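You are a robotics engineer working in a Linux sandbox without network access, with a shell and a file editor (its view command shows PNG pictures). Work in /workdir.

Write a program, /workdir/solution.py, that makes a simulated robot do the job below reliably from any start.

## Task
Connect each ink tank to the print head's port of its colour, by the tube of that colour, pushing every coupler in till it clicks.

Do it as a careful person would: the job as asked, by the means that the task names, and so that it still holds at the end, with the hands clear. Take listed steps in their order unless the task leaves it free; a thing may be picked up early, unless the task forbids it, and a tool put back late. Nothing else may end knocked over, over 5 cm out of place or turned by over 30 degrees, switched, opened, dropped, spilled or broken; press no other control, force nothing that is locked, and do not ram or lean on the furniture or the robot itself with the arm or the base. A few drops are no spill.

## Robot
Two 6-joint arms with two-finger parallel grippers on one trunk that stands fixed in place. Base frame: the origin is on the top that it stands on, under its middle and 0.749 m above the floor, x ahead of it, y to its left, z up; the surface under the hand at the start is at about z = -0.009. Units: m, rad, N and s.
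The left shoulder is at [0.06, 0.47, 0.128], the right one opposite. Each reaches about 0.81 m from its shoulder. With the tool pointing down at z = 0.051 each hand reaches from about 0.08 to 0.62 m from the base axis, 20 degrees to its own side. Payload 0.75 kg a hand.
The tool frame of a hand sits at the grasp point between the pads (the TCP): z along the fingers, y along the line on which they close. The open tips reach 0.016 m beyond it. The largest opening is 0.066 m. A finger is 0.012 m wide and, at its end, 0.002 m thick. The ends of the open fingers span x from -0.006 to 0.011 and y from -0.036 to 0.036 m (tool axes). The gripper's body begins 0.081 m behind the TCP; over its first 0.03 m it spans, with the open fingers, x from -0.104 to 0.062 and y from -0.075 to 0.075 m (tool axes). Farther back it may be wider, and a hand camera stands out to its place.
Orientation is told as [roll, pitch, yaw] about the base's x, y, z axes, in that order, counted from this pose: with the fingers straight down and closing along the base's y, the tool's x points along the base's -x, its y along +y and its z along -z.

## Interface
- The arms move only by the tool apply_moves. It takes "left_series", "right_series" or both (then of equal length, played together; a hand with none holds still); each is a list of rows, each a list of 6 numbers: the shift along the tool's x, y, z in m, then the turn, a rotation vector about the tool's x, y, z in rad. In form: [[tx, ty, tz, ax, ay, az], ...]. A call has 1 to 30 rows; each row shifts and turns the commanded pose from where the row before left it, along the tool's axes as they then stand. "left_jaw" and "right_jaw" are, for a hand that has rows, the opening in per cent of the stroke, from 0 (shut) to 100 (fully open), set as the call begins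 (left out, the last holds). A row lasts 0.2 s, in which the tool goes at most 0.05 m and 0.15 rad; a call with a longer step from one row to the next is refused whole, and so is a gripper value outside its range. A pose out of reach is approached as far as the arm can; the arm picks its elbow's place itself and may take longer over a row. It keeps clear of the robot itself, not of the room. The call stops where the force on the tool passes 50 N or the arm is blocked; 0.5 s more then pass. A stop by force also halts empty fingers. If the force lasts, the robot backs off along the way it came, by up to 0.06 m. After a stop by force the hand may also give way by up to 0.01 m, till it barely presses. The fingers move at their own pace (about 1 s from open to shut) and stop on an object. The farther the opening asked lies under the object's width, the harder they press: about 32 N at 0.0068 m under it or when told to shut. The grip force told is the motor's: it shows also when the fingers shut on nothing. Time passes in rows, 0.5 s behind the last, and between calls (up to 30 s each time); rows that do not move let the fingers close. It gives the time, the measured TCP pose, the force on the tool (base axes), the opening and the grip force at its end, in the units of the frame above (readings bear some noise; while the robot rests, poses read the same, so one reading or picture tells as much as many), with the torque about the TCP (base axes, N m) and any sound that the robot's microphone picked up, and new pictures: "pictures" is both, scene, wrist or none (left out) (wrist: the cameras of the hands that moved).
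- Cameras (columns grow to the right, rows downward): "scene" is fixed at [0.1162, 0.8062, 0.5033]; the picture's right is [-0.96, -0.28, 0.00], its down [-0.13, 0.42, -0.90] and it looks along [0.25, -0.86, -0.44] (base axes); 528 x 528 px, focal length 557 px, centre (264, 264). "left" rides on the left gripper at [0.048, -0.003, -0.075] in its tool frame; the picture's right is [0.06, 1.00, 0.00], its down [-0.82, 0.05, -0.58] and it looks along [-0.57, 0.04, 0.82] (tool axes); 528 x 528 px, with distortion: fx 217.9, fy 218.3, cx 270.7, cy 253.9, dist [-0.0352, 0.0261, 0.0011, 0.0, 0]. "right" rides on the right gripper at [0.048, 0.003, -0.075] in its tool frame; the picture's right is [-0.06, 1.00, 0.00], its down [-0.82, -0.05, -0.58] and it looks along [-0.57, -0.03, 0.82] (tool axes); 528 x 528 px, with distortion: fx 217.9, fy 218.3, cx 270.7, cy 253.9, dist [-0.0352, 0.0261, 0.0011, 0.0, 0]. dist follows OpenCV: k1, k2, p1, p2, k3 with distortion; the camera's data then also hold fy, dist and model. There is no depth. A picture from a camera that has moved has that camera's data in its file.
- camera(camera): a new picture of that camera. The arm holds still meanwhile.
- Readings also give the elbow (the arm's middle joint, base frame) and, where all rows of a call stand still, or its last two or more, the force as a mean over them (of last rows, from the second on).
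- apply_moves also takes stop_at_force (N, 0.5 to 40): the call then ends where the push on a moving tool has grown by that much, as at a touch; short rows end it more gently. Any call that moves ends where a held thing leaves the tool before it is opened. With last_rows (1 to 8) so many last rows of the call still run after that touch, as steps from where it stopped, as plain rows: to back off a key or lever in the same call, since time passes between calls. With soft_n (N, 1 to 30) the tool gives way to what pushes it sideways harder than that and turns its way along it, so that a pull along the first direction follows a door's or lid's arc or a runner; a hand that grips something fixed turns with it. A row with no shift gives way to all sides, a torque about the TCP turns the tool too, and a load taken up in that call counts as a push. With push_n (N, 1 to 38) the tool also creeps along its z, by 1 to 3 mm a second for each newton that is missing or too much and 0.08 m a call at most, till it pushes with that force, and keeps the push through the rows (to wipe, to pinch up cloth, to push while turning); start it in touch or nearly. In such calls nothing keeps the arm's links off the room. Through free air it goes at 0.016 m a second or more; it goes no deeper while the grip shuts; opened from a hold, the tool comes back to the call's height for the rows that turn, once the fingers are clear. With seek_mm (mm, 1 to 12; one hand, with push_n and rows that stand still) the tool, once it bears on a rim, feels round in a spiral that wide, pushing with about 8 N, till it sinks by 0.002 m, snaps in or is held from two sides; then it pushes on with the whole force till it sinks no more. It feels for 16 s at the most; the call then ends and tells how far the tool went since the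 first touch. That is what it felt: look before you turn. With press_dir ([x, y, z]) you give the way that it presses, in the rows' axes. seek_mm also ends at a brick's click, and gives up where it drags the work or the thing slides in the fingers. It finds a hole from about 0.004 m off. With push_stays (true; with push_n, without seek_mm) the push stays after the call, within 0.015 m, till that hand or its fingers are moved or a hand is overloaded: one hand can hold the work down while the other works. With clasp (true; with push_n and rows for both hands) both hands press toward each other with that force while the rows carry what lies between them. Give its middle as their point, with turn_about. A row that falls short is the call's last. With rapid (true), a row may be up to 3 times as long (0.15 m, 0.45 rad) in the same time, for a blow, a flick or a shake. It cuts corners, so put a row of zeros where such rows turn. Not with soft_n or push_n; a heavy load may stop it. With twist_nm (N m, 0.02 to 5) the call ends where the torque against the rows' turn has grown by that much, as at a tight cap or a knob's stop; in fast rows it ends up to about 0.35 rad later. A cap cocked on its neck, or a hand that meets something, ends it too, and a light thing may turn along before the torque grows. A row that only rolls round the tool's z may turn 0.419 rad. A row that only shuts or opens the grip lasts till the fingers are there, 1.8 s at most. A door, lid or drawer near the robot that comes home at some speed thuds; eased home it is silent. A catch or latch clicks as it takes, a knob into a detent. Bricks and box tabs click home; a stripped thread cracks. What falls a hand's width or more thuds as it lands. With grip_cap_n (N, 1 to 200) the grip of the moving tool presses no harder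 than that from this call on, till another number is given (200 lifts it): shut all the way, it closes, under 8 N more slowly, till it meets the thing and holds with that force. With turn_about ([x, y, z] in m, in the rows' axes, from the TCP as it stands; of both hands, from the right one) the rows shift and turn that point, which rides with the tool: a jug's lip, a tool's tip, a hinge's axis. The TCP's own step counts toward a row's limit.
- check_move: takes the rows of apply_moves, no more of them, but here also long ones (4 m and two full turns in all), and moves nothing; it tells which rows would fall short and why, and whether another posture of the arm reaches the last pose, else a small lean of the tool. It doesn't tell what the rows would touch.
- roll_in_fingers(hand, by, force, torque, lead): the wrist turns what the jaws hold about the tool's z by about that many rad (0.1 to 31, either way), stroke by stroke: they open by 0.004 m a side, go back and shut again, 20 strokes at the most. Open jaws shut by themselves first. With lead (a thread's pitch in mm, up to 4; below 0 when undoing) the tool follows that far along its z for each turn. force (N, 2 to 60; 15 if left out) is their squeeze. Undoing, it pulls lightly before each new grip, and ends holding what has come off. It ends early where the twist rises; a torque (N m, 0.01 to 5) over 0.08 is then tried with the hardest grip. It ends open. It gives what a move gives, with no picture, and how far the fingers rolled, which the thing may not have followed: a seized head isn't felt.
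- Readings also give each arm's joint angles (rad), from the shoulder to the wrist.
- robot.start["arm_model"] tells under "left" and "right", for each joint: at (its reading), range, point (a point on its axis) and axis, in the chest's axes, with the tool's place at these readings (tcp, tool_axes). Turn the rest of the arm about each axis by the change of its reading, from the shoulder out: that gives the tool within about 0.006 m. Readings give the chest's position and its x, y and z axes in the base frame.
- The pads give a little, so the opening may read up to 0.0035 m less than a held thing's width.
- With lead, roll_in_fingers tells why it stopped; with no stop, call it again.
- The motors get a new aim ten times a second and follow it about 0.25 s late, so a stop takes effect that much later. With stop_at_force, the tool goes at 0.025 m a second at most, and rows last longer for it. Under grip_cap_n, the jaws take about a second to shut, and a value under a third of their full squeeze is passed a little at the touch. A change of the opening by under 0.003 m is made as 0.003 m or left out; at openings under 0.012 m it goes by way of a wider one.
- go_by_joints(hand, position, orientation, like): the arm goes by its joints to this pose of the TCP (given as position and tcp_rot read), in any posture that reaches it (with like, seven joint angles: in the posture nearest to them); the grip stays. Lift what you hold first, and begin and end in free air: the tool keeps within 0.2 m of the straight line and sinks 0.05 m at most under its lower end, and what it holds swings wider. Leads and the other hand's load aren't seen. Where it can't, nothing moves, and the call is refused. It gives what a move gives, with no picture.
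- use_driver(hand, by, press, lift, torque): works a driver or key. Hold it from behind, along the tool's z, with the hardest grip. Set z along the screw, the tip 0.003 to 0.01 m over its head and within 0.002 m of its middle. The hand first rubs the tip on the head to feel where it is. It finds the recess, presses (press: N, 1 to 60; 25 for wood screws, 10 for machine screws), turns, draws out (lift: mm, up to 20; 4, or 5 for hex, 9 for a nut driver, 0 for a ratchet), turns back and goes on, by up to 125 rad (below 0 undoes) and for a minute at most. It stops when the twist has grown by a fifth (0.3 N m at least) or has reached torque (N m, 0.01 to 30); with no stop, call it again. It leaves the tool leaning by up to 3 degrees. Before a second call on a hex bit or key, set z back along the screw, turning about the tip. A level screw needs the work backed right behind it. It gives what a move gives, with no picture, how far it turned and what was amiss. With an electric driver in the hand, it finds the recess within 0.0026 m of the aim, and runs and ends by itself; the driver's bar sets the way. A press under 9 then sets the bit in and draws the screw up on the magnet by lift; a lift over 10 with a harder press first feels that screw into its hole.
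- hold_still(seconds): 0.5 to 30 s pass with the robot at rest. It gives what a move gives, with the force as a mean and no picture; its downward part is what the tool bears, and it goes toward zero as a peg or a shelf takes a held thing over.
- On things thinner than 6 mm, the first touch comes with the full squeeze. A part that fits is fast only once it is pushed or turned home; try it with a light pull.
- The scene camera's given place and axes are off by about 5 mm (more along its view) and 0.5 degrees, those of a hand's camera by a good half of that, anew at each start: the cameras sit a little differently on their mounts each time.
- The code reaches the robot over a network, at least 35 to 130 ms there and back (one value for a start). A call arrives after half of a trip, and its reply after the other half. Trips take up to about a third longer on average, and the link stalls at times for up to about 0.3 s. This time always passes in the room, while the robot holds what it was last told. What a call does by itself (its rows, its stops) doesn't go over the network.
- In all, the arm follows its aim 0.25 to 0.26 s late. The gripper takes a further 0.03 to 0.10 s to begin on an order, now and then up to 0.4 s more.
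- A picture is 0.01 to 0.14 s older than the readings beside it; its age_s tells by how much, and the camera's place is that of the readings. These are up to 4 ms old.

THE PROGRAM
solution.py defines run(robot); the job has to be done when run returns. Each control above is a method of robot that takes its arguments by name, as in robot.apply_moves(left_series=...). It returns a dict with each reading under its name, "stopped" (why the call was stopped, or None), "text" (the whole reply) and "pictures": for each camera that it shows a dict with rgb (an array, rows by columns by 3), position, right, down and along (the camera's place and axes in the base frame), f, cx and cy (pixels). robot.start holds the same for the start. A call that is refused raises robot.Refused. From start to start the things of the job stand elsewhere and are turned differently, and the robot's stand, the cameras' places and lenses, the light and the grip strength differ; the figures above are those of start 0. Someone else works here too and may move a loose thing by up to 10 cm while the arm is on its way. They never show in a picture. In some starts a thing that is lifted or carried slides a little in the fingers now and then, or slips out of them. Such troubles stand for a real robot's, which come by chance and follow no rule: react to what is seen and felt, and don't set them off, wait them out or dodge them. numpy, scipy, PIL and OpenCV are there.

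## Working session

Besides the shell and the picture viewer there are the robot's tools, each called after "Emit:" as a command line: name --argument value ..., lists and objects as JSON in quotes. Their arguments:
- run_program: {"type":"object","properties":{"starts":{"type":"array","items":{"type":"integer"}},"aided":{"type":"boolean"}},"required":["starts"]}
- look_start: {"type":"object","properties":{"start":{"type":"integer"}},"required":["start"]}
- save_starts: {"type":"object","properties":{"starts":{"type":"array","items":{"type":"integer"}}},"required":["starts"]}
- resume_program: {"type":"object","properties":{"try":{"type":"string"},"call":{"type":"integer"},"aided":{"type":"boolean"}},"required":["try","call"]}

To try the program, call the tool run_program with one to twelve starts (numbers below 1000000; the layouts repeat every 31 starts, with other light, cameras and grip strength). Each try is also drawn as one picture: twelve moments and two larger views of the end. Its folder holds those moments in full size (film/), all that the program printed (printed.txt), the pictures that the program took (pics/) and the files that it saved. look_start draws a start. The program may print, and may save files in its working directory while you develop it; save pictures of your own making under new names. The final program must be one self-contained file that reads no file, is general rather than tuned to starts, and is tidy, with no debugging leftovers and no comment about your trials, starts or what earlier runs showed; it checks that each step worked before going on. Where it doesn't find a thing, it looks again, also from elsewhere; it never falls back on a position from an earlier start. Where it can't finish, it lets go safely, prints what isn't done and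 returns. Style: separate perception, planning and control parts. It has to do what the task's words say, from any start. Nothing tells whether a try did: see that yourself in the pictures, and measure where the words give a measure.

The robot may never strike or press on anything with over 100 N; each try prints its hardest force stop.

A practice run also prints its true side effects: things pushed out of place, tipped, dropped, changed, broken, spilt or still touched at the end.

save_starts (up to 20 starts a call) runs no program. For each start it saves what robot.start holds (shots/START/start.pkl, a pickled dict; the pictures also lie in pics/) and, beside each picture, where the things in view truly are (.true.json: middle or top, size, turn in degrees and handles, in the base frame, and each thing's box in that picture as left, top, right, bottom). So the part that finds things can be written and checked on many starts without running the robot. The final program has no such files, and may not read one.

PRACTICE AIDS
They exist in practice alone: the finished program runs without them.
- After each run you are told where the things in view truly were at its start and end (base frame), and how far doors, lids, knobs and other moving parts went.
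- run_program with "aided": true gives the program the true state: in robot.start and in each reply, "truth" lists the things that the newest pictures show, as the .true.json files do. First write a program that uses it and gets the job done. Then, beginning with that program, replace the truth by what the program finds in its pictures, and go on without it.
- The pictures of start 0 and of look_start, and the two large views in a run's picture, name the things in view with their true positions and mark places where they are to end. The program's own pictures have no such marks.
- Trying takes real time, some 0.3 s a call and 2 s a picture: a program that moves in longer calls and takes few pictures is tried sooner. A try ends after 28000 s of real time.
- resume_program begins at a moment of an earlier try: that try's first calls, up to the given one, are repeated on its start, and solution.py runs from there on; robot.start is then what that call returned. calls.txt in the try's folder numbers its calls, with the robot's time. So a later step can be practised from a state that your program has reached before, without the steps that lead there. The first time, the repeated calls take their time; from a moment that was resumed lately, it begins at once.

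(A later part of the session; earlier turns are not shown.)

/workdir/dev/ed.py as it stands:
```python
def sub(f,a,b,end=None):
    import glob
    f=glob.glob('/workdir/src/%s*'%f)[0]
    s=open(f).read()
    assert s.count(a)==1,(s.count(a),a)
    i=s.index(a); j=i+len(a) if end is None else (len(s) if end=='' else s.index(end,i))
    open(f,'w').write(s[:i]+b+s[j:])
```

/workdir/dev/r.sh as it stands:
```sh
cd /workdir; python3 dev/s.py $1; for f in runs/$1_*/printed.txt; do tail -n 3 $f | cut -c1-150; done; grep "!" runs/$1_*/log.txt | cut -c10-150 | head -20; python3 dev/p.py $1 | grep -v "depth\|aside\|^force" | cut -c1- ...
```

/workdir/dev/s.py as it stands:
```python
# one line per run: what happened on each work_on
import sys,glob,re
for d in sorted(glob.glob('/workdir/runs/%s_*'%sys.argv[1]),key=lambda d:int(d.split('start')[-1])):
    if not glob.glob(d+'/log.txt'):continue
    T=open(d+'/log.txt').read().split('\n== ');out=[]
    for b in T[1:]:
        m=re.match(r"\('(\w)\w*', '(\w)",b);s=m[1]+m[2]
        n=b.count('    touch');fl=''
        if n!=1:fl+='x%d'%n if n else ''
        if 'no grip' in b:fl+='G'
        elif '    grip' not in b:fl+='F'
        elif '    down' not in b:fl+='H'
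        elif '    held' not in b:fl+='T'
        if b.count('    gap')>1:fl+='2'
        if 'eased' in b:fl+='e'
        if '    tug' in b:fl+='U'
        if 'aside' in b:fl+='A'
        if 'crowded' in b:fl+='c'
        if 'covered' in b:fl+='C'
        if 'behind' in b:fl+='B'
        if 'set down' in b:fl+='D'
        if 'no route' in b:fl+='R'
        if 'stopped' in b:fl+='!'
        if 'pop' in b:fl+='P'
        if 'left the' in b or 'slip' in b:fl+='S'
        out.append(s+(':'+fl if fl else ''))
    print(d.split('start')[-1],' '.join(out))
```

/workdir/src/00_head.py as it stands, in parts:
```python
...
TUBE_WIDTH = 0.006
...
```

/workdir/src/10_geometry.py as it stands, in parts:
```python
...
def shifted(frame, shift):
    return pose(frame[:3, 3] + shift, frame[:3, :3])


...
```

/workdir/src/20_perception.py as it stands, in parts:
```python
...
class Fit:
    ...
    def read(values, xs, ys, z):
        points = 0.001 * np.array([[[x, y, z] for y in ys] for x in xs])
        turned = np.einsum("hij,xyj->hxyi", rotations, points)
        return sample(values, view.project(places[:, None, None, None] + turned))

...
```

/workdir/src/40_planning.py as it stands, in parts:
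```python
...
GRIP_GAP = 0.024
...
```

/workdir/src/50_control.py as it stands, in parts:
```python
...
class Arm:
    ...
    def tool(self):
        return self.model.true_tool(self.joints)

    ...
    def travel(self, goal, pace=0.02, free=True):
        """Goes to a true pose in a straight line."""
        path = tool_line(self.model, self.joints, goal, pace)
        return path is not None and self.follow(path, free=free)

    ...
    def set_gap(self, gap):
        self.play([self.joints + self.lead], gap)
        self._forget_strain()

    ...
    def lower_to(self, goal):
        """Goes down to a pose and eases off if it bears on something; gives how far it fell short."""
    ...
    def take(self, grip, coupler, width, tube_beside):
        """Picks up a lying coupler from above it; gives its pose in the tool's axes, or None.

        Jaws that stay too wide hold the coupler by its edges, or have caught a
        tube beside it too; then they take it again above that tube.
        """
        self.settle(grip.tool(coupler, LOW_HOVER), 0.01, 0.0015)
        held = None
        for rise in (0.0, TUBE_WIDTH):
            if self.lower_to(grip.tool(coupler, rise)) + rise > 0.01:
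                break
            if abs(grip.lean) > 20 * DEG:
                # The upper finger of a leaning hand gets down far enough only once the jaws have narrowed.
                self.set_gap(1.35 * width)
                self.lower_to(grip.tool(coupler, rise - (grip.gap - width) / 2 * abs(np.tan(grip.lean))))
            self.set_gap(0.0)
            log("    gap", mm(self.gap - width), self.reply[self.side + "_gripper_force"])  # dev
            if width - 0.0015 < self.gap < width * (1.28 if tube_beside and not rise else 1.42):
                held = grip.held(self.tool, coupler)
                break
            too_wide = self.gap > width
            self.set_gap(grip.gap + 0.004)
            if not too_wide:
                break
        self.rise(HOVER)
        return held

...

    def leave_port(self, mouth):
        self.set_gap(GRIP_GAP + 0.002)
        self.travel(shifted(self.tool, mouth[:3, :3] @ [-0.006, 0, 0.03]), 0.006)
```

View /workdir/view/m.png

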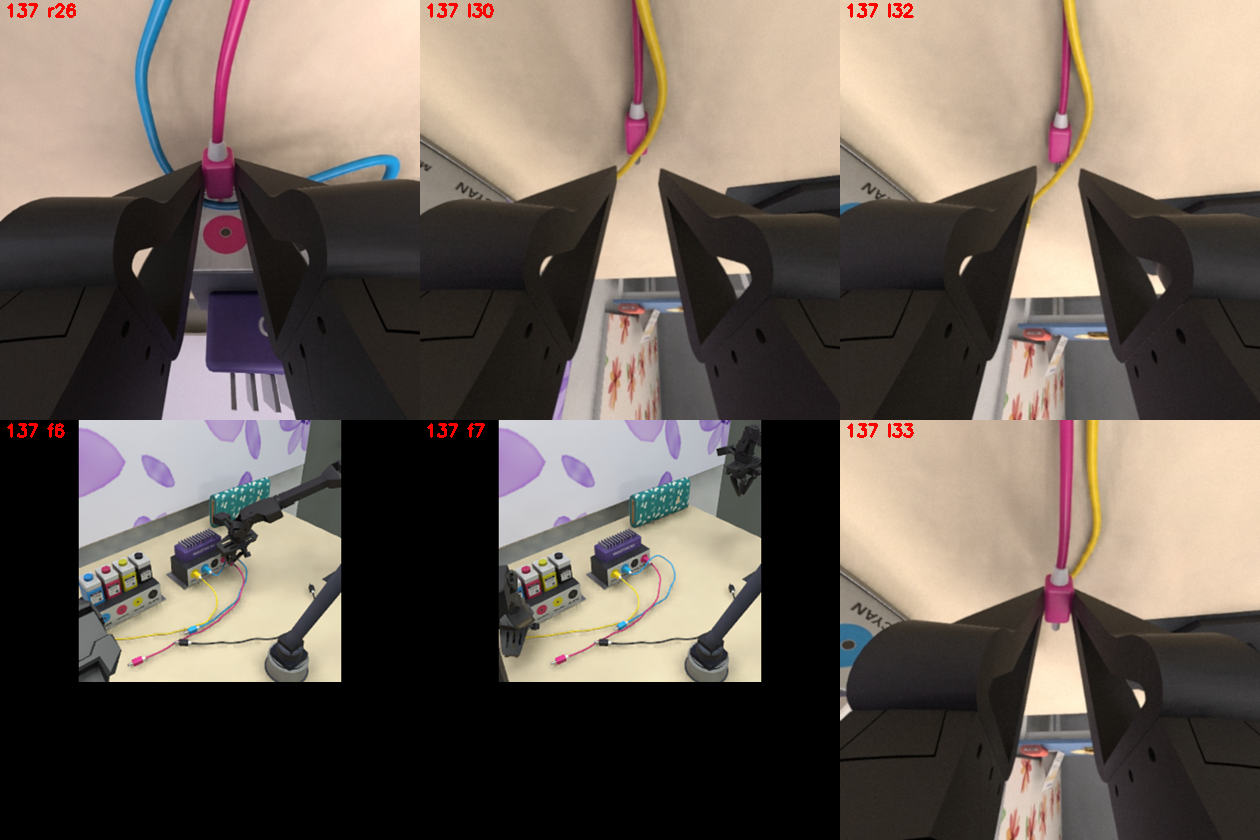

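```bash
cd /workdir && cat > /tmp/e.py <<'EOF'
exec(open('/workdir/dev/ed.py').read())
sub('50','''    def leave_port(self, mouth):''','''    def leave_port(self, mouth):
        """Lets go and rises clear of the coupler, and then of any tube that lies against the fingers."""
        self.set_gap(GRIP_GAP + 0.002)
        for back, pace in ((0.006, 0.006), (0.012, 0.01)):
            self.travel(shifted(self.tool, mouth[:3, :3] @ [-back, 0, 0.03]), pace)
''',end='')
sub('50','''        held = None
        for rise in (0.0, TUBE_WIDTH):
            if self.lower_to(grip.tool(coupler, rise)) + rise > 0.01:
                break
''','''        astride = self.lower_to(grip.tool(coupler, 0.007)) < 0.004
        held = None
        for rise in (0.0, TUBE_WIDTH):
            if not astride or self.lower_to(grip.tool(coupler, rise)) + rise > 0.01:
                break
''')
EOF
python3 /tmp/e.py && python3 dev/build.py
```

```text
1921 lines
```

Emit:
run_program --starts '[140,142,143,145,146,149,150,151]'

```text
start 140: the program ran to its end; ended at 609 s after 321 calls; force stops 0; side effects: none; picture: runs/025_start140/film.png
truly, at the start (base frame, m): magenta ink tube middle [0.172, -0.01, -0.002]; magenta coupler middle [0.121, 0.244, 0.002], turned 107.0 degrees; magenta coupler middle [0.203, -0.269, 0.002], turned 118.0 degrees; black ink tube middle [0.316, 0.182, -0.001]; black coupler middle [0.248, 0.437, 0.002], turned 109.0 degrees; black coupler middle [0.383, -0.074, 0.003], turned -76.0 degrees; cyan ink tube middle [0.263, 0.077, -0.002]; cyan coupler middle [0.217, 0.319, 0.002], turned 118.0 degrees; cyan coupler middle [0.205, -0.174, 0.002], turned 166.0 degrees; yellow ink tube middle [0.355, 0.015, -0.002]; yellow coupler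 middle [0.368, 0.279, 0.002], turned 76.0 degrees; yellow coupler middle [0.341, -0.249, 0.002], turned 85.0 degrees
truly, at the end (base frame, m): magenta ink tube middle [0.299, 0.084, 0.031]; magenta coupler middle [0.376, 0.287, 0.043], turned -140.0 degrees; magenta coupler middle [0.404, -0.103, 0.043], turned 76.0 degrees; black ink tube middle [0.268, 0.046, 0.015]; black coupler middle [0.384, 0.181, 0.042], turned 55.0 degrees; cyan ink tube middle [0.282, 0.152, 0.021]; cyan coupler middle [0.371, 0.34, 0.043], turned 154.0 degrees; yellow ink tube middle [0.26, 0.118, 0.017]; yellow coupler middle [0.38, 0.234, 0.043], turned 64.0 degrees; yellow coupler middle [0.395, 0.026, 0.043], turned -90.0 degrees; table sign middle [0.609, 0.651, 0.043], turned -72.0 degrees; leaf print fabric bolt middle [0.674, -0.387, 0.021], turned 1.0 degrees

start 142: the program ran to its end; ended at 595 s after 306 calls; force stops 0; side effects: none; picture: runs/025_start142/film.png
truly, at the start (base frame, m): magenta ink tube middle [0.25, 0.238, -0.006]; magenta coupler middle [0.271, 0.502, -0.002], turned 71.0 degrees; magenta coupler middle [0.228, -0.026, -0.002], turned 89.0 degrees; black ink tube middle [0.194, 0.028, -0.006]; black coupler middle [0.137, 0.287, -0.002], turned 102.0 degrees; black coupler middle [0.251, -0.231, -0.002], turned 106.0 degrees; cyan ink tube middle [0.358, 0.179, -0.005]; cyan coupler middle [0.279, 0.432, -0.002], turned 78.0 degrees; cyan coupler middle [0.437, -0.073, -0.002], turned 154.0 degrees; yellow ink tube middle [0.33, 0.154, -0.005]; yellow coupler middle [0.376, 0.408, -0.002], turned -68.0 degrees; yellow coupler middle [0.301, -0.107, -0.002], turned 106.0 degrees
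truly, at the end (base frame, m): magenta ink tube middle [0.333, 0.128, 0.025]; magenta coupler middle [0.402, 0.335, 0.04], turned 36.0 degrees; magenta coupler middle [0.443, -0.057, 0.04], turned 108.0 degrees; black ink tube middle [0.299, 0.089, 0.017]; black coupler middle [0.413, 0.227, 0.04], turned 98.0 degrees; black coupler middle [0.438, -0.013, 0.04], turned 113.0 degrees; cyan ink tube middle [0.312, 0.197, 0.018]; cyan coupler middle [0.395, 0.389, 0.04], turned 42.0 degrees; cyan coupler middle [0.432, 0.032, 0.04], turned -99.0 degrees; yellow ink tube middle [0.295, 0.143, 0.012]; yellow coupler middle [0.407, 0.281, 0.04], turned 24.0 degrees; yellow coupler middle [0.428, 0.076, 0.04], turned -85.0 degrees; table sign middle [0.625, 0.706, 0.04], turned -70.0 degrees

start 143: the program ran to its end; ended at 566 s after 294 calls; force stops 0; side effects: none; picture: runs/025_start143/film.png
truly, at the start (base frame, m): magenta ink tube middle [0.198, 0.035, -0.006]; magenta coupler middle [0.092, 0.274, -0.001], turned 91.0 degrees; magenta coupler middle [0.254, -0.221, -0.001], turned 92.0 degrees; black ink tube middle [0.118, -0.096, -0.005]; black coupler middle [0.239, 0.114, -0.001], turned -145.0 degrees; black coupler middle [0.173, -0.313, -0.001], turned 175.0 degrees; cyan ink tube middle [0.426, -0.104, -0.006]; cyan coupler middle [0.452, 0.158, -0.001], turned 76.0 degrees; cyan coupler middle [0.41, -0.367, -0.001], turned 82.0 degrees; yellow ink tube middle [0.416, 0.057, -0.005]; yellow coupler middle [0.425, 0.315, -0.001], turned -72.0 degrees; yellow coupler middle [0.375, -0.198, -0.001], turned -89.0 degrees
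truly, at the end (base frame, m): magenta ink tube middle [0.35, -0.005, 0.025]; magenta coupler middle [0.45, 0.187, 0.038], turned 119.0 degrees; magenta coupler middle [0.433, -0.201, 0.038], turned 10.0 degrees; black ink tube middle [0.316, -0.037, 0.013]; black coupler middle [0.447, 0.085, 0.038], turned 99.0 degrees; black coupler middle [0.435, -0.159, 0.038], turned 99.0 degrees; cyan ink tube middle [0.344, 0.062, 0.012]; cyan coupler middle [0.454, 0.238, 0.038], turned 23.0 degrees; cyan coupler middle [0.437, -0.117, 0.038], turned 158.0 degrees; yellow ink tube middle [0.318, 0.051, 0.011]; yellow coupler middle [0.449, 0.136, 0.038], turned 34.0 degrees; yellow coupler middle [0.439, -0.075, 0.038], turned 145.0 degrees; leaf print fabric bolt middle [0.666, -0.517, 0.064], turned -68.0 degrees

start 145: the program ran to its end; ended at 559 s after 300 calls; force stops 0; side effects: none; picture: runs/025_start145/film.png
truly, at the start (base frame, m): magenta ink tube middle [0.204, 0.062, -0.002]; magenta coupler middle [0.128, 0.272, 0.002], turned 171.0 degrees; magenta coupler middle [0.149, -0.186, 0.002], turned -102.0 degrees; black ink tube middle [0.185, -0.051, -0.003]; black coupler middle [0.11, 0.203, 0.002], turned 103.0 degrees; black coupler middle [0.26, -0.304, 0.002], turned 112.0 degrees; cyan ink tube middle [0.268, 0.147, -0.003]; cyan coupler middle [0.307, 0.409, 0.002], turned 63.0 degrees; cyan coupler middle [0.234, -0.115, 0.002], turned 75.0 degrees; yellow ink tube middle [0.301, 0.0, -0.003]; yellow coupler middle [0.352, 0.257, 0.002], turned 52.0 degrees; yellow coupler middle [0.313, -0.261, 0.002], turned 108.0 degrees
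truly, at the end (base frame, m): magenta ink tube middle [0.31, 0.049, 0.028]; magenta coupler middle [0.385, 0.254, 0.043], turned 87.0 degrees; magenta coupler middle [0.417, -0.137, 0.043], turned 58.0 degrees; black ink tube middle [0.277, 0.01, 0.017]; black coupler middle [0.392, 0.147, 0.043], turned -70.0 degrees; black coupler middle [0.414, -0.093, 0.042], turned 143.0 degrees; cyan ink tube middle [0.293, 0.117, 0.021]; cyan coupler middle [0.38, 0.308, 0.042], turned 0.0 degrees; cyan coupler middle [0.41, -0.049, 0.042], turned -179.0 degrees; yellow ink tube middle [0.272, 0.078, 0.013]; yellow coupler middle [0.389, 0.201, 0.042], turned 28.0 degrees; yellow coupler middle [0.407, -0.006, 0.042], turned 137.0 degrees; table sign middle [0.615, 0.62, 0.042], turned -71.0 degrees; leaf print fabric bolt middle [0.691, -0.417, 0.021], turned 2.0 degrees

start 146: the program ran to its end; ended at 567 s after 299 calls; force stops 0; side effects: none; picture: runs/025_start146/film.png
truly, at the start (base frame, m): magenta ink tube middle [0.201, -0.052, -0.007]; magenta coupler middle [0.123, 0.195, -0.002], turned 94.0 degrees; magenta coupler middle [0.185, -0.306, -0.002], turned 28.0 degrees; black ink tube middle [0.269, 0.174, -0.007]; black coupler middle [0.26, 0.427, -0.002], turned 126.0 degrees; black coupler middle [0.238, -0.083, -0.002], turned 80.0 degrees; cyan ink tube middle [0.135, -0.036, -0.006]; cyan coupler middle [0.225, 0.2, -0.002], turned -101.0 degrees; cyan coupler middle [0.167, -0.257, -0.002], turned 169.0 degrees; yellow ink tube middle [0.32, -0.055, -0.007]; yellow coupler middle [0.369, 0.196, -0.002], turned 44.0 degrees; yellow coupler middle [0.365, -0.307, -0.002], turned 92.0 degrees
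truly, at the end (base frame, m): magenta ink tube middle [0.288, 0.033, 0.022]; magenta coupler middle [0.372, 0.236, 0.037], turned 64.0 degrees; magenta coupler middle [0.386, -0.154, 0.038], turned 125.0 degrees; black ink tube middle [0.318, 0.0, 0.009]; black coupler middle [0.376, 0.131, 0.038], turned 125.0 degrees; black coupler middle [0.385, -0.112, 0.038], turned -8.0 degrees; cyan ink tube middle [0.276, 0.103, 0.013]; cyan coupler middle [0.37, 0.288, 0.038], turned 91.0 degrees; cyan coupler middle [0.383, -0.069, 0.038], turned 51.0 degrees; yellow ink tube middle [0.298, 0.008, 0.016]; yellow coupler middle [0.373, 0.183, 0.038], turned -88.0 degrees; yellow coupler middle [0.381, -0.027, 0.038], turned -161.0 degrees; table sign middle [0.616, 0.591, 0.038], turned -74.0 degrees; leaf print fabric bolt middle [0.646, -0.448, 0.016], turned -1.0 degrees

start 149: the program ran to its end; ended at 633 s after 324 calls; force stops 0; side effects: none; picture: runs/025_start149/film.png
truly, at the start (base frame, m): magenta ink tube middle [0.179, 0.066, -0.004]; magenta coupler middle [0.223, 0.321, -0.001], turned -17.0 degrees; magenta coupler middle [0.084, -0.178, -0.001], turned 90.0 degrees; black ink tube middle [0.185, 0.05, -0.006]; black coupler middle [0.099, 0.294, -0.001], turned 21.0 degrees; black coupler middle [0.304, -0.185, -0.001], turned 111.0 degrees; cyan ink tube middle [0.407, 0.123, -0.004]; cyan coupler middle [0.385, 0.38, -0.001], turned 46.0 degrees; cyan coupler middle [0.324, -0.106, -0.001], turned -133.0 degrees; yellow ink tube middle [0.362, 0.076, -0.006]; yellow coupler middle [0.252, 0.314, -0.001], turned -15.0 degrees; yellow coupler middle [0.428, -0.173, -0.001], turned -47.0 degrees
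truly, at the end (base frame, m): magenta ink tube middle [0.342, 0.103, 0.024]; magenta coupler middle [0.419, 0.307, 0.039], turned 163.0 degrees; magenta coupler middle [0.447, -0.081, 0.038], turned 119.0 degrees; black ink tube middle [0.311, 0.066, 0.015]; black coupler middle [0.427, 0.204, 0.038], turned 44.0 degrees; black coupler middle [0.445, -0.039, 0.038], turned 144.0 degrees; cyan ink tube middle [0.326, 0.174, 0.012]; cyan coupler middle [0.415, 0.359, 0.038], turned 3.0 degrees; cyan coupler middle [0.441, 0.003, 0.038], turned -99.0 degrees; yellow ink tube middle [0.305, 0.129, 0.011]; yellow coupler middle [0.423, 0.256, 0.038], turned 38.0 degrees; yellow coupler middle [0.438, 0.046, 0.038], turned -88.0 degrees

start 150: the program ran to its end; ended at 619 s after 325 calls; force stops 0; side effects: none; picture: runs/025_start150/film.png
truly, at the start (base frame, m): magenta ink tube middle [0.177, -0.075, -0.001]; magenta coupler middle [0.194, 0.15, 0.004], turned 132.0 degrees; magenta coupler middle [0.017, -0.271, 0.004], turned 50.0 degrees; black ink tube middle [0.287, 0.009, 0.001]; black coupler middle [0.232, 0.252, 0.004], turned 151.0 degrees; black coupler middle [0.281, -0.25, 0.004], turned -70.0 degrees; cyan ink tube middle [0.265, -0.118, -0.001]; cyan coupler middle [0.355, 0.126, 0.004], turned 76.0 degrees; cyan coupler middle [0.175, -0.361, 0.004], turned 86.0 degrees; yellow ink tube middle [0.253, -0.156, 0.001]; yellow coupler middle [0.274, 0.107, 0.004], turned 76.0 degrees; yellow coupler middle [0.226, -0.418, 0.004], turned 102.0 degrees; table sign middle [0.655, 0.423, 0.047], turned -82.0 degrees; leaf print fabric bolt middle [0.54, -0.611, 0.021], turned -9.0 degrees
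truly, at the end (base frame, m): magenta ink tube middle [0.252, -0.083, 0.031]; magenta coupler middle [0.363, 0.104, 0.044], turned 5.0 degrees; magenta coupler middle [0.323, -0.285, 0.045], turned -1.0 degrees; black ink tube middle [0.221, -0.083, 0.021]; black coupler middle [0.352, 0.0, 0.044], turned 52.0 degrees; black coupler middle [0.328, -0.241, 0.044], turned 162.0 degrees; cyan ink tube middle [0.254, -0.026, 0.018]; cyan coupler middle [0.368, 0.157, 0.044], turned 23.0 degrees; cyan coupler middle [0.331, -0.199, 0.044], turned 139.0 degrees; yellow ink tube middle [0.218, -0.049, 0.017]; yellow coupler middle [0.358, 0.052, 0.044], turned 13.0 degrees; yellow coupler middle [0.336, -0.156, 0.044], turned 142.0 degrees; leaf print fabric bolt middle [0.54, -0.611, 0.021], turned -9.0 degrees; table sign middle [0.655, 0.423, 0.047], turned -82.0 degrees

start 151: the program ran to its end; ended at 589 s after 306 calls; force stops 0; side effects: none; picture: runs/025_start151/film.png
truly, at the start (base frame, m): magenta ink tube middle [0.184, 0.124, -0.002]; magenta coupler middle [0.127, 0.36, 0.002], turned 78.0 degrees; magenta coupler middle [0.173, -0.135, 0.002], turned 109.0 degrees; black ink tube middle [0.361, -0.007, -0.002]; black coupler middle [0.318, 0.252, 0.002], turned 78.0 degrees; black coupler middle [0.399, -0.267, 0.002], turned 110.0 degrees; cyan ink tube middle [0.306, 0.031, -0.002]; cyan coupler middle [0.249, 0.286, 0.002], turned 75.0 degrees; cyan coupler middle [0.33, -0.23, 0.002], turned 22.0 degrees; yellow ink tube middle [0.268, -0.008, -0.002]; yellow coupler middle [0.23, 0.252, 0.002], turned 97.0 degrees; yellow coupler middle [0.269, -0.27, 0.002], turned 10.0 degrees
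truly, at the end (base frame, m): magenta ink tube middle [0.304, 0.023, 0.03]; magenta coupler middle [0.376, 0.228, 0.041], turned 111.0 degrees; magenta coupler middle [0.415, -0.158, 0.042], turned -5.0 degrees; black ink tube middle [0.275, 0.019, 0.016]; black coupler middle [0.385, 0.126, 0.041], turned 66.0 degrees; black coupler middle [0.411, -0.116, 0.041], turned -143.0 degrees; cyan ink tube middle [0.298, 0.075, 0.016]; cyan coupler middle [0.369, 0.279, 0.041], turned 11.0 degrees; cyan coupler middle [0.407, -0.075, 0.041], turned -93.0 degrees; yellow ink tube middle [0.264, 0.052, 0.016]; yellow coupler middle [0.381, 0.177, 0.041], turned 20.0 degrees; yellow coupler middle [0.402, -0.034, 0.041], turned 121.0 degrees; table sign middle [0.595, 0.599, 0.047], turned -70.0 degrees; leaf print fabric bolt middle [0.691, -0.436, 0.022], turned 3.0 degrees
```

```bash
cd /workdir; bash dev/r.sh 025
```

```text
140 ly:D lb rb:D rb ry ly rc lc rm lm
142 rc:D ly ry:x2 rc lc lm rm rb lb
143 rc lc ly ry rb lb lm:eD lm rm
145 ly ry lc rc rb lb:e lb:FB lm rm
146 ry ly:D ly:e lb rb:e rc lc rm lm
149 lc rc:e ry:x2 ly rb:x2 lb rm:D rm lm:x2
150 ry ly lb rb rc:c lc:x2 lm rm
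151 rb lb:x2 rc:c lc ly ry lm:ec rm
63 7
touch ok [[-1.1 -0.1 0.3 0.6 1.3]
 [-0.7 -0.2 0. 0.2 0.5]
 [-1.6 -0.6 -0.3 0.2 0.7]]
touch miss [-0.1 -2.4 0. ] [ 1.1 0.9 -0.1] [-0.4 1.1 0.4] [-0.4 -1. -0.2] [-1. -1. 0.2] [-0.6 -1.7 1.9]
025_start145 6 32.9 7:5.6/-0.2/13 9:7.4/-0.0/25 11:7.9/-0.0/30 13:8.6/-0.0/32 15:8.8/-0.1/37
```

```bash
cd /workdir && cat > dev/endv.py <<'EOF'
# last picture of each hand + last film frame for each run
import sys,glob,cv2,numpy as np
rows=[]
for r in sys.argv[1:]:
    d=glob.glob('/workdir/runs/'+r)[0]
    fs=[sorted(glob.glob(d+'/pics/*%s.png'%s))[-1] for s in('left','right')]+[sorted(glob.glob(d+'/film/*'))[-1]]
    ims=[cv2.imread(f) for f in fs]
    ims=[ims[0][40:340,84:444],ims[1][40:340,84:444],ims[2][170:470,0:360]]
    row=np.hstack(ims);cv2.putText(row,r,(4,16),0,0.5,(0,0,255),2);rows.append(row)
cv2.imwrite('/workdir/view/m.png',np.vstack(rows))
EOF
ls runs/025_start140/film | tail -3; python3 dev/endv.py 025_start140 025_start146 024_start131
```

```text
09_412s.png
10_513s.png
11_609s.pngTraceback (most recent call last):
  File "/workdir/dev/endv.py", line 9, in <module>
    row=np.hstack(ims);cv2.putText(row,r,(4,16),0,0.5,(0,0,255),2);rows.append(row)
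    return _nx.concatenate(arrs, 1, dtype=dtype, casting=casting)
           ~~~~~~~~~~~~~~~^^^^^^^^^^^^^^^^^^^^^^^^^^^^^^^^^^^^^^^
ValueError: all the input array dimensions except for the concatenation axis must match exactly, but along dimension 0, the array at index 0 has size 300 and the array at index 2 has size 230
```

View /workdir/view/m.png

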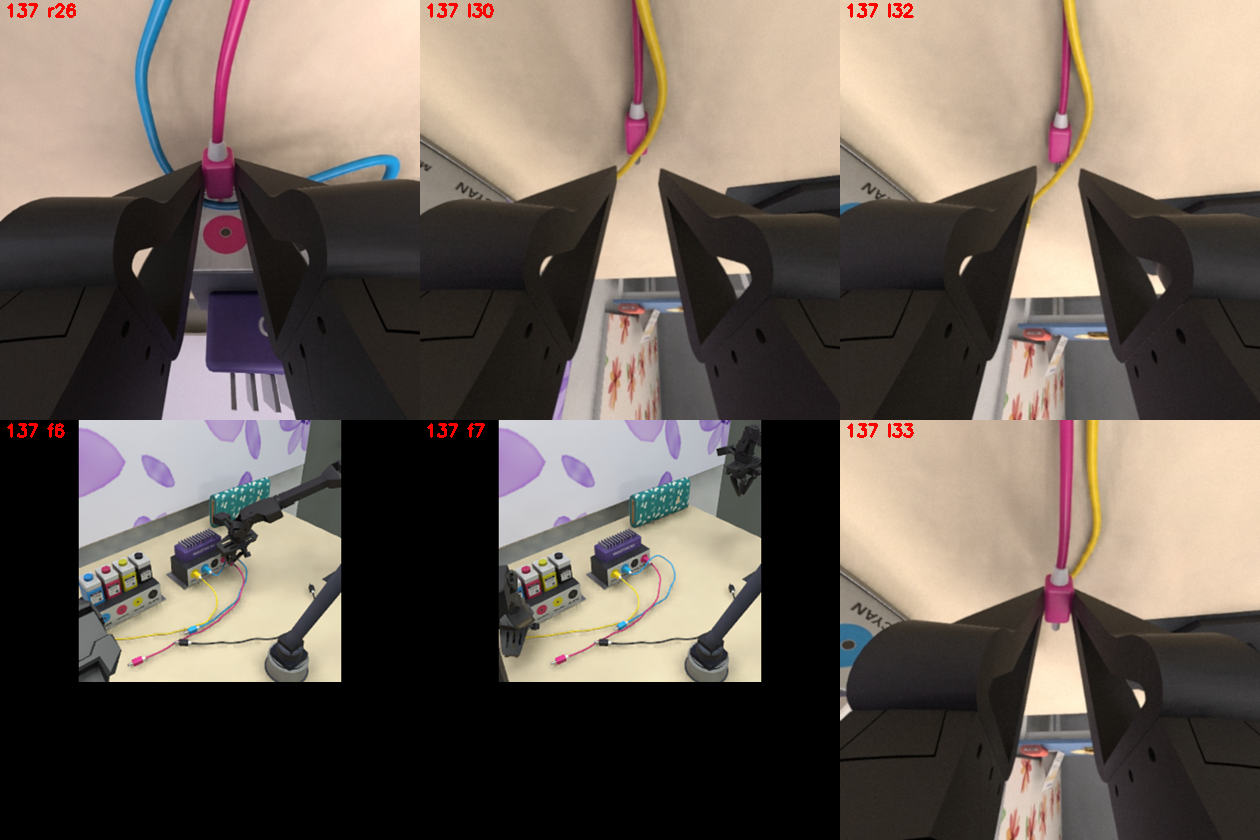

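```bash
cd /workdir && sed -i 's#ims\[2\]\[170:470,0:360\]#cv2.resize(ims[2][110:360,0:300],(360,300))#' dev/endv.py && python3 dev/endv.py 025_start140 025_start146 024_start131
```

```text
(no output)
```

View /workdir/view/m.png

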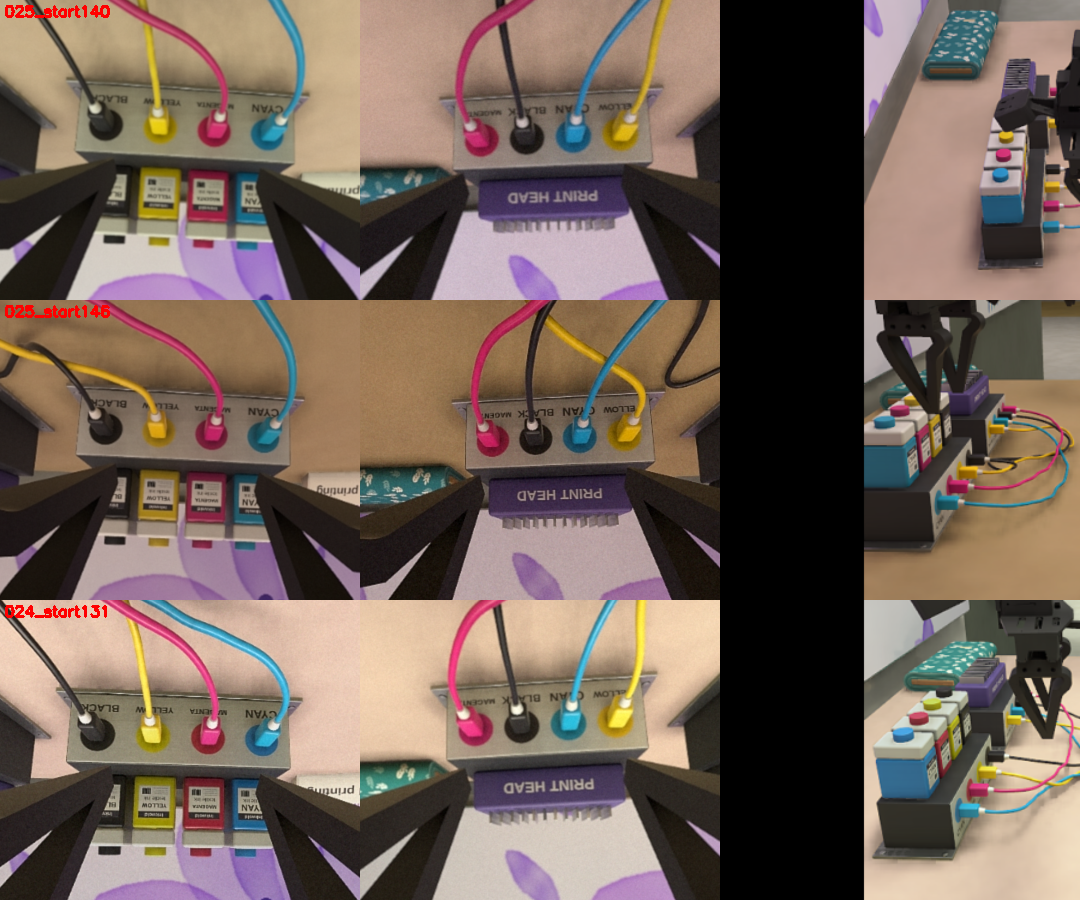

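Emit:
run_program --starts '[168,169,172,178,179,183,184,185]'

```text
start 168: the program ran to its end; ended at 764 s after 423 calls; force stops 1, the hardest at 50 N; side effects: none; picture: runs/026_start168/film.png
truly, at the start (base frame, m): magenta ink tube middle [0.267, 0.198, 0.004]; magenta coupler middle [0.264, 0.462, 0.007], turned 83.0 degrees; magenta coupler middle [0.259, -0.066, 0.007], turned 88.0 degrees; black ink tube middle [0.115, -0.062, 0.003]; black coupler middle [0.226, 0.164, 0.007], turned 36.0 degrees; black coupler middle [0.155, -0.289, 0.007], turned -99.0 degrees; cyan ink tube middle [0.261, -0.064, 0.006]; cyan coupler middle [0.313, 0.19, 0.008], turned 160.0 degrees; cyan coupler middle [0.193, -0.315, 0.007], turned -24.0 degrees; yellow ink tube middle [0.352, 0.035, 0.003]; yellow coupler middle [0.392, 0.29, 0.007], turned 107.0 degrees; yellow coupler middle [0.332, -0.218, 0.007], turned 157.0 degrees
truly, at the end (base frame, m): magenta ink tube middle [0.309, 0.056, 0.024]; magenta coupler middle [0.392, 0.251, 0.047], turned -88.0 degrees; magenta coupler middle [0.404, -0.139, 0.047], turned -89.0 degrees; black ink tube middle [0.272, 0.021, 0.023]; black coupler middle [0.394, 0.147, 0.047], turned -169.0 degrees; black coupler middle [0.403, -0.097, 0.047], turned 125.0 degrees; cyan ink tube middle [0.361, 0.084, 0.034]; cyan coupler middle [0.389, 0.303, 0.046], turned -88.0 degrees; cyan coupler middle [0.401, -0.054, 0.047], turned -85.0 degrees; yellow ink tube middle [0.268, 0.078, 0.021]; yellow coupler middle [0.393, 0.199, 0.047], turned 28.0 degrees; yellow coupler middle [0.4, -0.011, 0.047], turned 118.0 degrees; leaf print fabric bolt middle [0.661, -0.435, 0.072], turned 36.0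 degrees; table sign middle [0.638, 0.605, 0.048], turned -74.0 degrees

start 169: the program ran to its end; ended at 678 s after 344 calls; force stops 1, the hardest at 50 N; side effects: none; picture: runs/026_start169/film.png
truly, at the start (base frame, m): magenta ink tube middle [0.141, -0.131, -0.003]; magenta coupler middle [0.031, 0.103, 0.001], turned 159.0 degrees; magenta coupler middle [0.283, -0.33, 0.002], turned -74.0 degrees; black ink tube middle [0.174, -0.04, -0.003]; black coupler middle [0.182, 0.215, 0.001], turned 8.0 degrees; black coupler middle [0.231, -0.296, 0.001], turned -80.0 degrees; cyan ink tube middle [0.332, -0.088, -0.003]; cyan coupler middle [0.284, 0.169, 0.002], turned -76.0 degrees; cyan coupler middle [0.313, -0.346, 0.001], turned 47.0 degrees; yellow ink tube middle [0.33, 0.033, -0.003]; yellow coupler middle [0.22, 0.271, 0.001], turned -86.0 degrees; yellow coupler middle [0.418, -0.214, 0.001], turned 90.0 degrees
truly, at the end (base frame, m): magenta ink tube middle [0.302, 0.003, 0.028]; magenta coupler middle [0.368, 0.211, 0.041], turned 176.0 degrees; magenta coupler middle [0.412, -0.175, 0.041], turned 70.0 degrees; black ink tube middle [0.27, -0.033, 0.015]; black coupler middle [0.38, 0.109, 0.04], turned 74.0 degrees; black coupler middle [0.408, -0.133, 0.041], turned 25.0 degrees; cyan ink tube middle [0.283, 0.072, 0.014]; cyan coupler middle [0.363, 0.263, 0.04], turned 58.0 degrees; cyan coupler middle [0.403, -0.091, 0.04], turned -168.0 degrees; yellow ink tube middle [0.259, 0.041, 0.014]; yellow coupler middle [0.374, 0.16, 0.04], turned -17.0 degrees; yellow coupler middle [0.398, -0.049, 0.04], turned 130.0 degrees; table sign middle [0.584, 0.585, 0.045], turned -70.0 degrees

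start 172: the program ran to its end; ended at 790 s after 407 calls; force stops 0; side effects: none; picture: runs/026_start172/film.png
truly, at the start (base frame, m): magenta ink tube middle [0.149, 0.097, -0.003]; magenta coupler middle [0.2, 0.352, 0.001], turned -24.0 degrees; magenta coupler middle [0.153, -0.157, 0.001], turned 123.0 degrees; black ink tube middle [0.271, 0.068, -0.003]; black coupler middle [0.258, 0.326, 0.006], turned 144.0 degrees; black coupler middle [0.281, -0.191, 0.001], turned 116.0 degrees; cyan ink tube middle [0.372, 0.236, -0.003]; cyan coupler middle [0.363, 0.498, 0.001], turned 81.0 degrees; cyan coupler middle [0.4, -0.025, 0.001], turned 103.0 degrees; yellow ink tube middle [0.326, 0.158, -0.002]; yellow coupler middle [0.22, 0.371, 0.003], turned 13.0 degrees; yellow coupler middle [0.375, -0.096, 0.002], turned -174.0 degrees
truly, at the end (base frame, m): magenta ink tube middle [0.327, 0.172, 0.026]; magenta coupler middle [0.397, 0.376, 0.04], turned 29.0 degrees; magenta coupler middle [0.441, -0.009, 0.04], turned 137.0 degrees; black ink tube middle [0.298, 0.14, 0.015]; black coupler middle [0.408, 0.275, 0.04], turned 8.0 degrees; black coupler middle [0.437, 0.032, 0.04], turned -85.0 degrees; cyan ink tube middle [0.313, 0.237, 0.013]; cyan coupler middle [0.391, 0.427, 0.04], turned 85.0 degrees; cyan coupler middle [0.432, 0.074, 0.039], turned -89.0 degrees; yellow ink tube middle [0.299, 0.19, 0.013]; yellow coupler middle [0.403, 0.326, 0.04], turned -8.0 degrees; yellow coupler middle [0.427, 0.115, 0.04], turned -84.0 degrees

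start 178: the program ran to its end; ended at 562 s after 298 calls; force stops 0; side effects: none; picture: runs/026_start178/film.png
truly, at the start (base frame, m): magenta ink tube middle [0.171, 0.01, -0.001]; magenta coupler middle [0.211, 0.271, 0.004], turned 74.0 degrees; magenta coupler middle [0.124, -0.25, 0.004], turned 85.0 degrees; black ink tube middle [0.324, 0.154, -0.001]; black coupler middle [0.256, 0.409, 0.004], turned 135.0 degrees; black coupler middle [0.385, -0.103, 0.004], turned 107.0 degrees; cyan ink tube middle [0.29, 0.071, -0.001]; cyan coupler middle [0.272, 0.33, 0.004], turned 72.0 degrees; cyan coupler middle [0.331, -0.183, 0.004], turned 116.0 degrees; yellow ink tube middle [0.319, 0.067, 0.003]; yellow coupler middle [0.345, 0.295, 0.004], turned -139.0 degrees; yellow coupler middle [0.427, -0.159, 0.004], turned -69.0 degrees
truly, at the end (base frame, m): magenta ink tube middle [0.312, 0.073, 0.032]; magenta coupler middle [0.386, 0.277, 0.044], turned 176.0 degrees; magenta coupler middle [0.42, -0.113, 0.044], turned -5.0 degrees; black ink tube middle [0.281, 0.066, 0.02]; black coupler middle [0.394, 0.171, 0.044], turned 33.0 degrees; cyan ink tube middle [0.304, 0.128, 0.019]; cyan coupler middle [0.381, 0.33, 0.044], turned -153.0 degrees; cyan coupler middle [0.411, -0.027, 0.044], turned 134.0 degrees; yellow ink tube middle [0.275, 0.09, 0.017]; yellow coupler middle [0.39, 0.224, 0.044], turned 29.0 degrees; yellow coupler middle [0.409, 0.016, 0.044], turned 164.0 degrees; table sign middle [0.614, 0.644, 0.048], turned -71.0 degrees

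start 179: the program ran to its end; ended at 662 s after 342 calls; force stops 0; side effects: none; picture: runs/026_start179/film.png
truly, at the start (base frame, m): magenta ink tube middle [0.211, 0.089, -0.004]; magenta coupler middle [0.191, 0.335, -0.001], turned -158.0 degrees; magenta coupler middle [0.225, -0.167, -0.001], turned 45.0 degrees; black ink tube middle [0.254, 0.025, -0.004]; black coupler middle [0.184, 0.275, 0.0], turned -62.0 degrees; black coupler middle [0.291, -0.236, -0.001], turned 107.0 degrees; cyan ink tube middle [0.444, -0.02, -0.005]; cyan coupler middle [0.438, 0.244, -0.001], turned 75.0 degrees; cyan coupler middle [0.451, -0.284, -0.001], turned 84.0 degrees; yellow ink tube middle [0.397, -0.085, -0.005]; yellow coupler middle [0.396, 0.172, -0.001], turned -41.0 degrees; yellow coupler middle [0.383, -0.345, -0.001], turned 122.0 degrees
truly, at the end (base frame, m): magenta ink tube middle [0.348, 0.013, 0.027]; magenta coupler middle [0.438, 0.209, 0.039], turned 122.0 degrees; magenta coupler middle [0.441, -0.181, 0.039], turned 17.0 degrees; black ink tube middle [0.314, -0.024, 0.015]; black coupler middle [0.439, 0.105, 0.039], turned 143.0 degrees; black coupler middle [0.441, -0.138, 0.039], turned 168.0 degrees; cyan ink tube middle [0.333, 0.09, 0.016]; cyan coupler middle [0.438, 0.261, 0.038], turned 21.0 degrees; cyan coupler middle [0.439, -0.096, 0.038], turned 147.0 degrees; yellow ink tube middle [0.314, 0.033, 0.012]; yellow coupler middle [0.439, 0.157, 0.039], turned 75.0 degrees; yellow coupler middle [0.44, -0.053, 0.039], turned 115.0 degrees; leaf print fabric bolt middle [0.691, -0.483, 0.017], turned -3.0 degrees

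start 183: the program ran to its end; ended at 628 s after 330 calls; force stops 0; side effects: none; picture: runs/026_start183/film.png
truly, at the start (base frame, m): magenta ink tube middle [0.125, -0.077, -0.005]; magenta coupler middle [0.142, -0.341, -0.001], turned 91.0 degrees; black ink tube middle [0.274, -0.085, -0.004]; black coupler middle [0.307, 0.175, -0.001], turned -93.0 degrees; black coupler middle [0.185, -0.325, -0.001], turned 19.0 degrees; cyan ink tube middle [0.311, 0.112, -0.005]; cyan coupler middle [0.398, 0.339, -0.001], turned 9.0 degrees; cyan coupler middle [0.358, -0.136, -0.001], turned 105.0 degrees; yellow ink tube middle [0.387, -0.103, -0.005]; yellow coupler middle [0.407, 0.158, -0.001], turned 79.0 degrees; yellow coupler middle [0.308, -0.353, -0.001], turned -136.0 degrees
truly, at the end (base frame, m): magenta ink tube middle [0.321, 0.006, 0.028]; magenta coupler middle [0.425, 0.198, 0.041], turned -145.0 degrees; magenta coupler middle [0.398, -0.194, 0.04], turned 132.0 degrees; black ink tube middle [0.283, -0.028, 0.013]; black coupler middle [0.417, 0.091, 0.04], turned 24.0 degrees; black coupler middle [0.4, -0.15, 0.04], turned 133.0 degrees; cyan ink tube middle [0.313, 0.077, 0.014]; cyan coupler middle [0.428, 0.252, 0.04], turned -5.0 degrees; cyan coupler middle [0.404, -0.106, 0.04], turned 158.0 degrees; yellow ink tube middle [0.299, 0.065, 0.013]; yellow coupler middle [0.421, 0.145, 0.04], turned 65.0 degrees; yellow coupler middle [0.407, -0.062, 0.04], turned 117.0 degrees; leaf print fabric bolt middle [0.627, -0.512, 0.016], turned -7.0 degrees

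start 184: the program ran to its end; ended at 698 s after 373 calls; force stops 0; side effects: none; picture: runs/026_start184/film.png
truly, at the start (base frame, m): magenta ink tube middle [0.135, 0.058, 0.0]; magenta coupler middle [0.196, 0.298, 0.005], turned 34.0 degrees; magenta coupler middle [0.215, -0.174, 0.005], turned 139.0 degrees; black ink tube middle [0.427, 0.161, 0.0]; black coupler middle [0.502, 0.414, 0.005], turned 68.0 degrees; black coupler middle [0.353, -0.092, 0.005], turned 76.0 degrees; cyan ink tube middle [0.444, -0.046, 0.003]; cyan coupler middle [0.356, 0.189, 0.005], turned -47.0 degrees; yellow ink tube middle [0.338, 0.049, 0.0]; yellow coupler middle [0.378, 0.306, 0.005], turned 69.0 degrees; yellow coupler middle [0.35, -0.214, 0.005], turned 80.0 degrees
truly, at the end (base frame, m): magenta ink tube middle [0.376, 0.053, 0.035]; magenta coupler middle [0.488, 0.239, 0.045], turned 148.0 degrees; magenta coupler middle [0.447, -0.15, 0.045], turned -73.0 degrees; black ink tube middle [0.341, 0.028, 0.022]; black coupler middle [0.478, 0.135, 0.045], turned 24.0 degrees; black coupler middle [0.452, -0.107, 0.045], turned 71.0 degrees; cyan ink tube middle [0.376, 0.118, 0.018]; cyan coupler middle [0.495, 0.291, 0.045], turned 20.0 degrees; cyan coupler middle [0.456, -0.064, 0.045], turned 150.0 degrees; yellow ink tube middle [0.343, 0.089, 0.019]; yellow coupler middle [0.483, 0.187, 0.045], turned 47.0 degrees; yellow coupler middle [0.461, -0.022, 0.045], turned -103.0 degrees; leaf print fabric bolt middle [0.662, -0.477, 0.023], turned -9.0 degrees

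start 185: the program ran to its end; ended at 770 s after 400 calls; force stops 0; side effects: none; picture: runs/026_start185/film.png
truly, at the start (base frame, m): magenta ink tube middle [0.118, -0.013, 0.001]; magenta coupler middle [0.089, 0.242, 0.005], turned 88.0 degrees; magenta coupler middle [0.028, -0.239, 0.005], turned 7.0 degrees; black ink tube middle [0.173, 0.14, 0.002]; black coupler middle [0.156, 0.383, 0.005], turned 133.0 degrees; black coupler middle [0.1, -0.106, 0.005], turned -138.0 degrees; cyan ink tube middle [0.318, 0.159, 0.001]; cyan coupler middle [0.38, 0.409, 0.005], turned 35.0 degrees; cyan coupler middle [0.326, -0.102, 0.005], turned 91.0 degrees; yellow ink tube middle [0.296, -0.015, 0.001]; yellow coupler middle [0.282, 0.247, 0.005], turned 101.0 degrees; yellow coupler middle [0.371, -0.248, 0.005], turned 60.0 degrees; leaf print fabric bolt middle [0.54, -0.449, 0.021], turned -10.0 degrees
truly, at the end (base frame, m): magenta ink tube middle [0.26, 0.084, 0.032]; magenta coupler middle [0.373, 0.269, 0.045], turned 159.0 degrees; magenta coupler middle [0.329, -0.118, 0.045], turned 102.0 degrees; black ink tube middle [0.222, 0.064, 0.019]; black coupler middle [0.361, 0.166, 0.045], turned 116.0 degrees; black coupler middle [0.334, -0.076, 0.045], turned 101.0 degrees; cyan ink tube middle [0.27, 0.148, 0.021]; cyan coupler middle [0.379, 0.32, 0.045], turned 59.0 degrees; cyan coupler middle [0.338, -0.034, 0.045], turned 89.0 degrees; yellow ink tube middle [0.237, 0.086, 0.019]; yellow coupler middle [0.368, 0.217, 0.045], turned -29.0 degrees; yellow coupler middle [0.343, 0.007, 0.045], turned 109.0 degrees; leaf print fabric bolt middle [0.54, -0.449, 0.021], turned -10.0 degrees; table sign middle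 [0.669, 0.583, 0.049], turned -83.0 degrees
```

```bash
cd /workdir; bash dev/r.sh 026
```

```text
168 ry rc rc:FB rc:FB rm ly:D ly lc:D! lc:DP rm:F lc lm rm:x2 rb lb
169 ry:G ry:G2U rc lc ly ry:D! ry lb rb rm lm:D lm
172 rc:D rc lc ry:x5D ry:x2 ly:eD ly:e lb:ecD rb lb:e rm lm:e
178 ry:D ly:e ry lb rb rc lc rm lm
179 rc rc:FB lc:G lc:TUD! ry ly ly:FB lc rb lb lm rm
183 rc ry:x2 ly:D ly:ecD lb:c lc rb ly rm lm
184 rc lc:2 lb rb:T2 rb:T2 rb:D ry:x2 ly rb lm:x2 lm:FB rm
185 rc:D ry ly:e lc rc:x2 rc:FB lb:H lb:D rb:eD rb lb rm:eD rm:e lm
start168/log.txt:   ! 401.9 left plug ['stopped in row 24 (left hand): the force on the tool passed its limit at 50 N (the readings are from 
start168/log.txt:   ! 434.1 left plug ['heard: pop']
start169/log.txt:   ! 366.6 right take ['stopped in row 3 (right hand): the force on the tool passed its limit at 50 N (the readings are from
start179/log.txt:   ! 269.2 left down ["stopped in row 12 (left hand): the force on the tool changed by as much as was asked; the commanded p
60 16
touch ok [[-0.8 -0.1 0.4 0.7 1.1]
 [-1.1 -0.2 -0. 0.3 1.1]
 [-1.2 -0.9 -0.3 0.1 0.6]]
touch miss [-0.7 1.4 -1.6] [1.2 0.2 0.8] [-0.2 0.2 0.1] [-0.5 -2.4 -0.2] [-1. 0.7 -1.2] [-0. -0.2 0.6] [ 0.6 0.4 -0.8] [-1.3 1.7 0.8] [ 0.4 1.2 -0.4] [-1.3 0.2 -0.8] [-1.1 0.6 0.7]
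026_start168 2 26.6 7:4.5/0.4/13 9:7.0/0.7/20 11:8.1/0.8/30 13:9.2/1.1/33 15:9.8/1.0/38
026_start179 1 26.5 7:3.6/-0.3/12 9:5.3/-0.3/23 11:5.6/-0.3/25 13:6.2/-0.2/30 15:7.2/-0.2/31 17:8.4/-0.1/37
026_start179 6 26.3 7:5.2/2.5/14 9:5.4/2.4/31 11:6.0/2.6/29 13:6.1/2.6/34 15:6.4/2.5/41
026_start184 10 20.6 7:4.2/0.3/13 9:6.6/-0.1/19 11:8.0/-0.2/28 13:8.8/-0.2/35 15:9.8/-0.2/38
026_start185 5 33.2 7:7.3/-3.1/13 9:8.5/-3.3/24 11:10.1/-3.2/28 13:11.4/-3.1/31 15:11.6/-3.2/42
```

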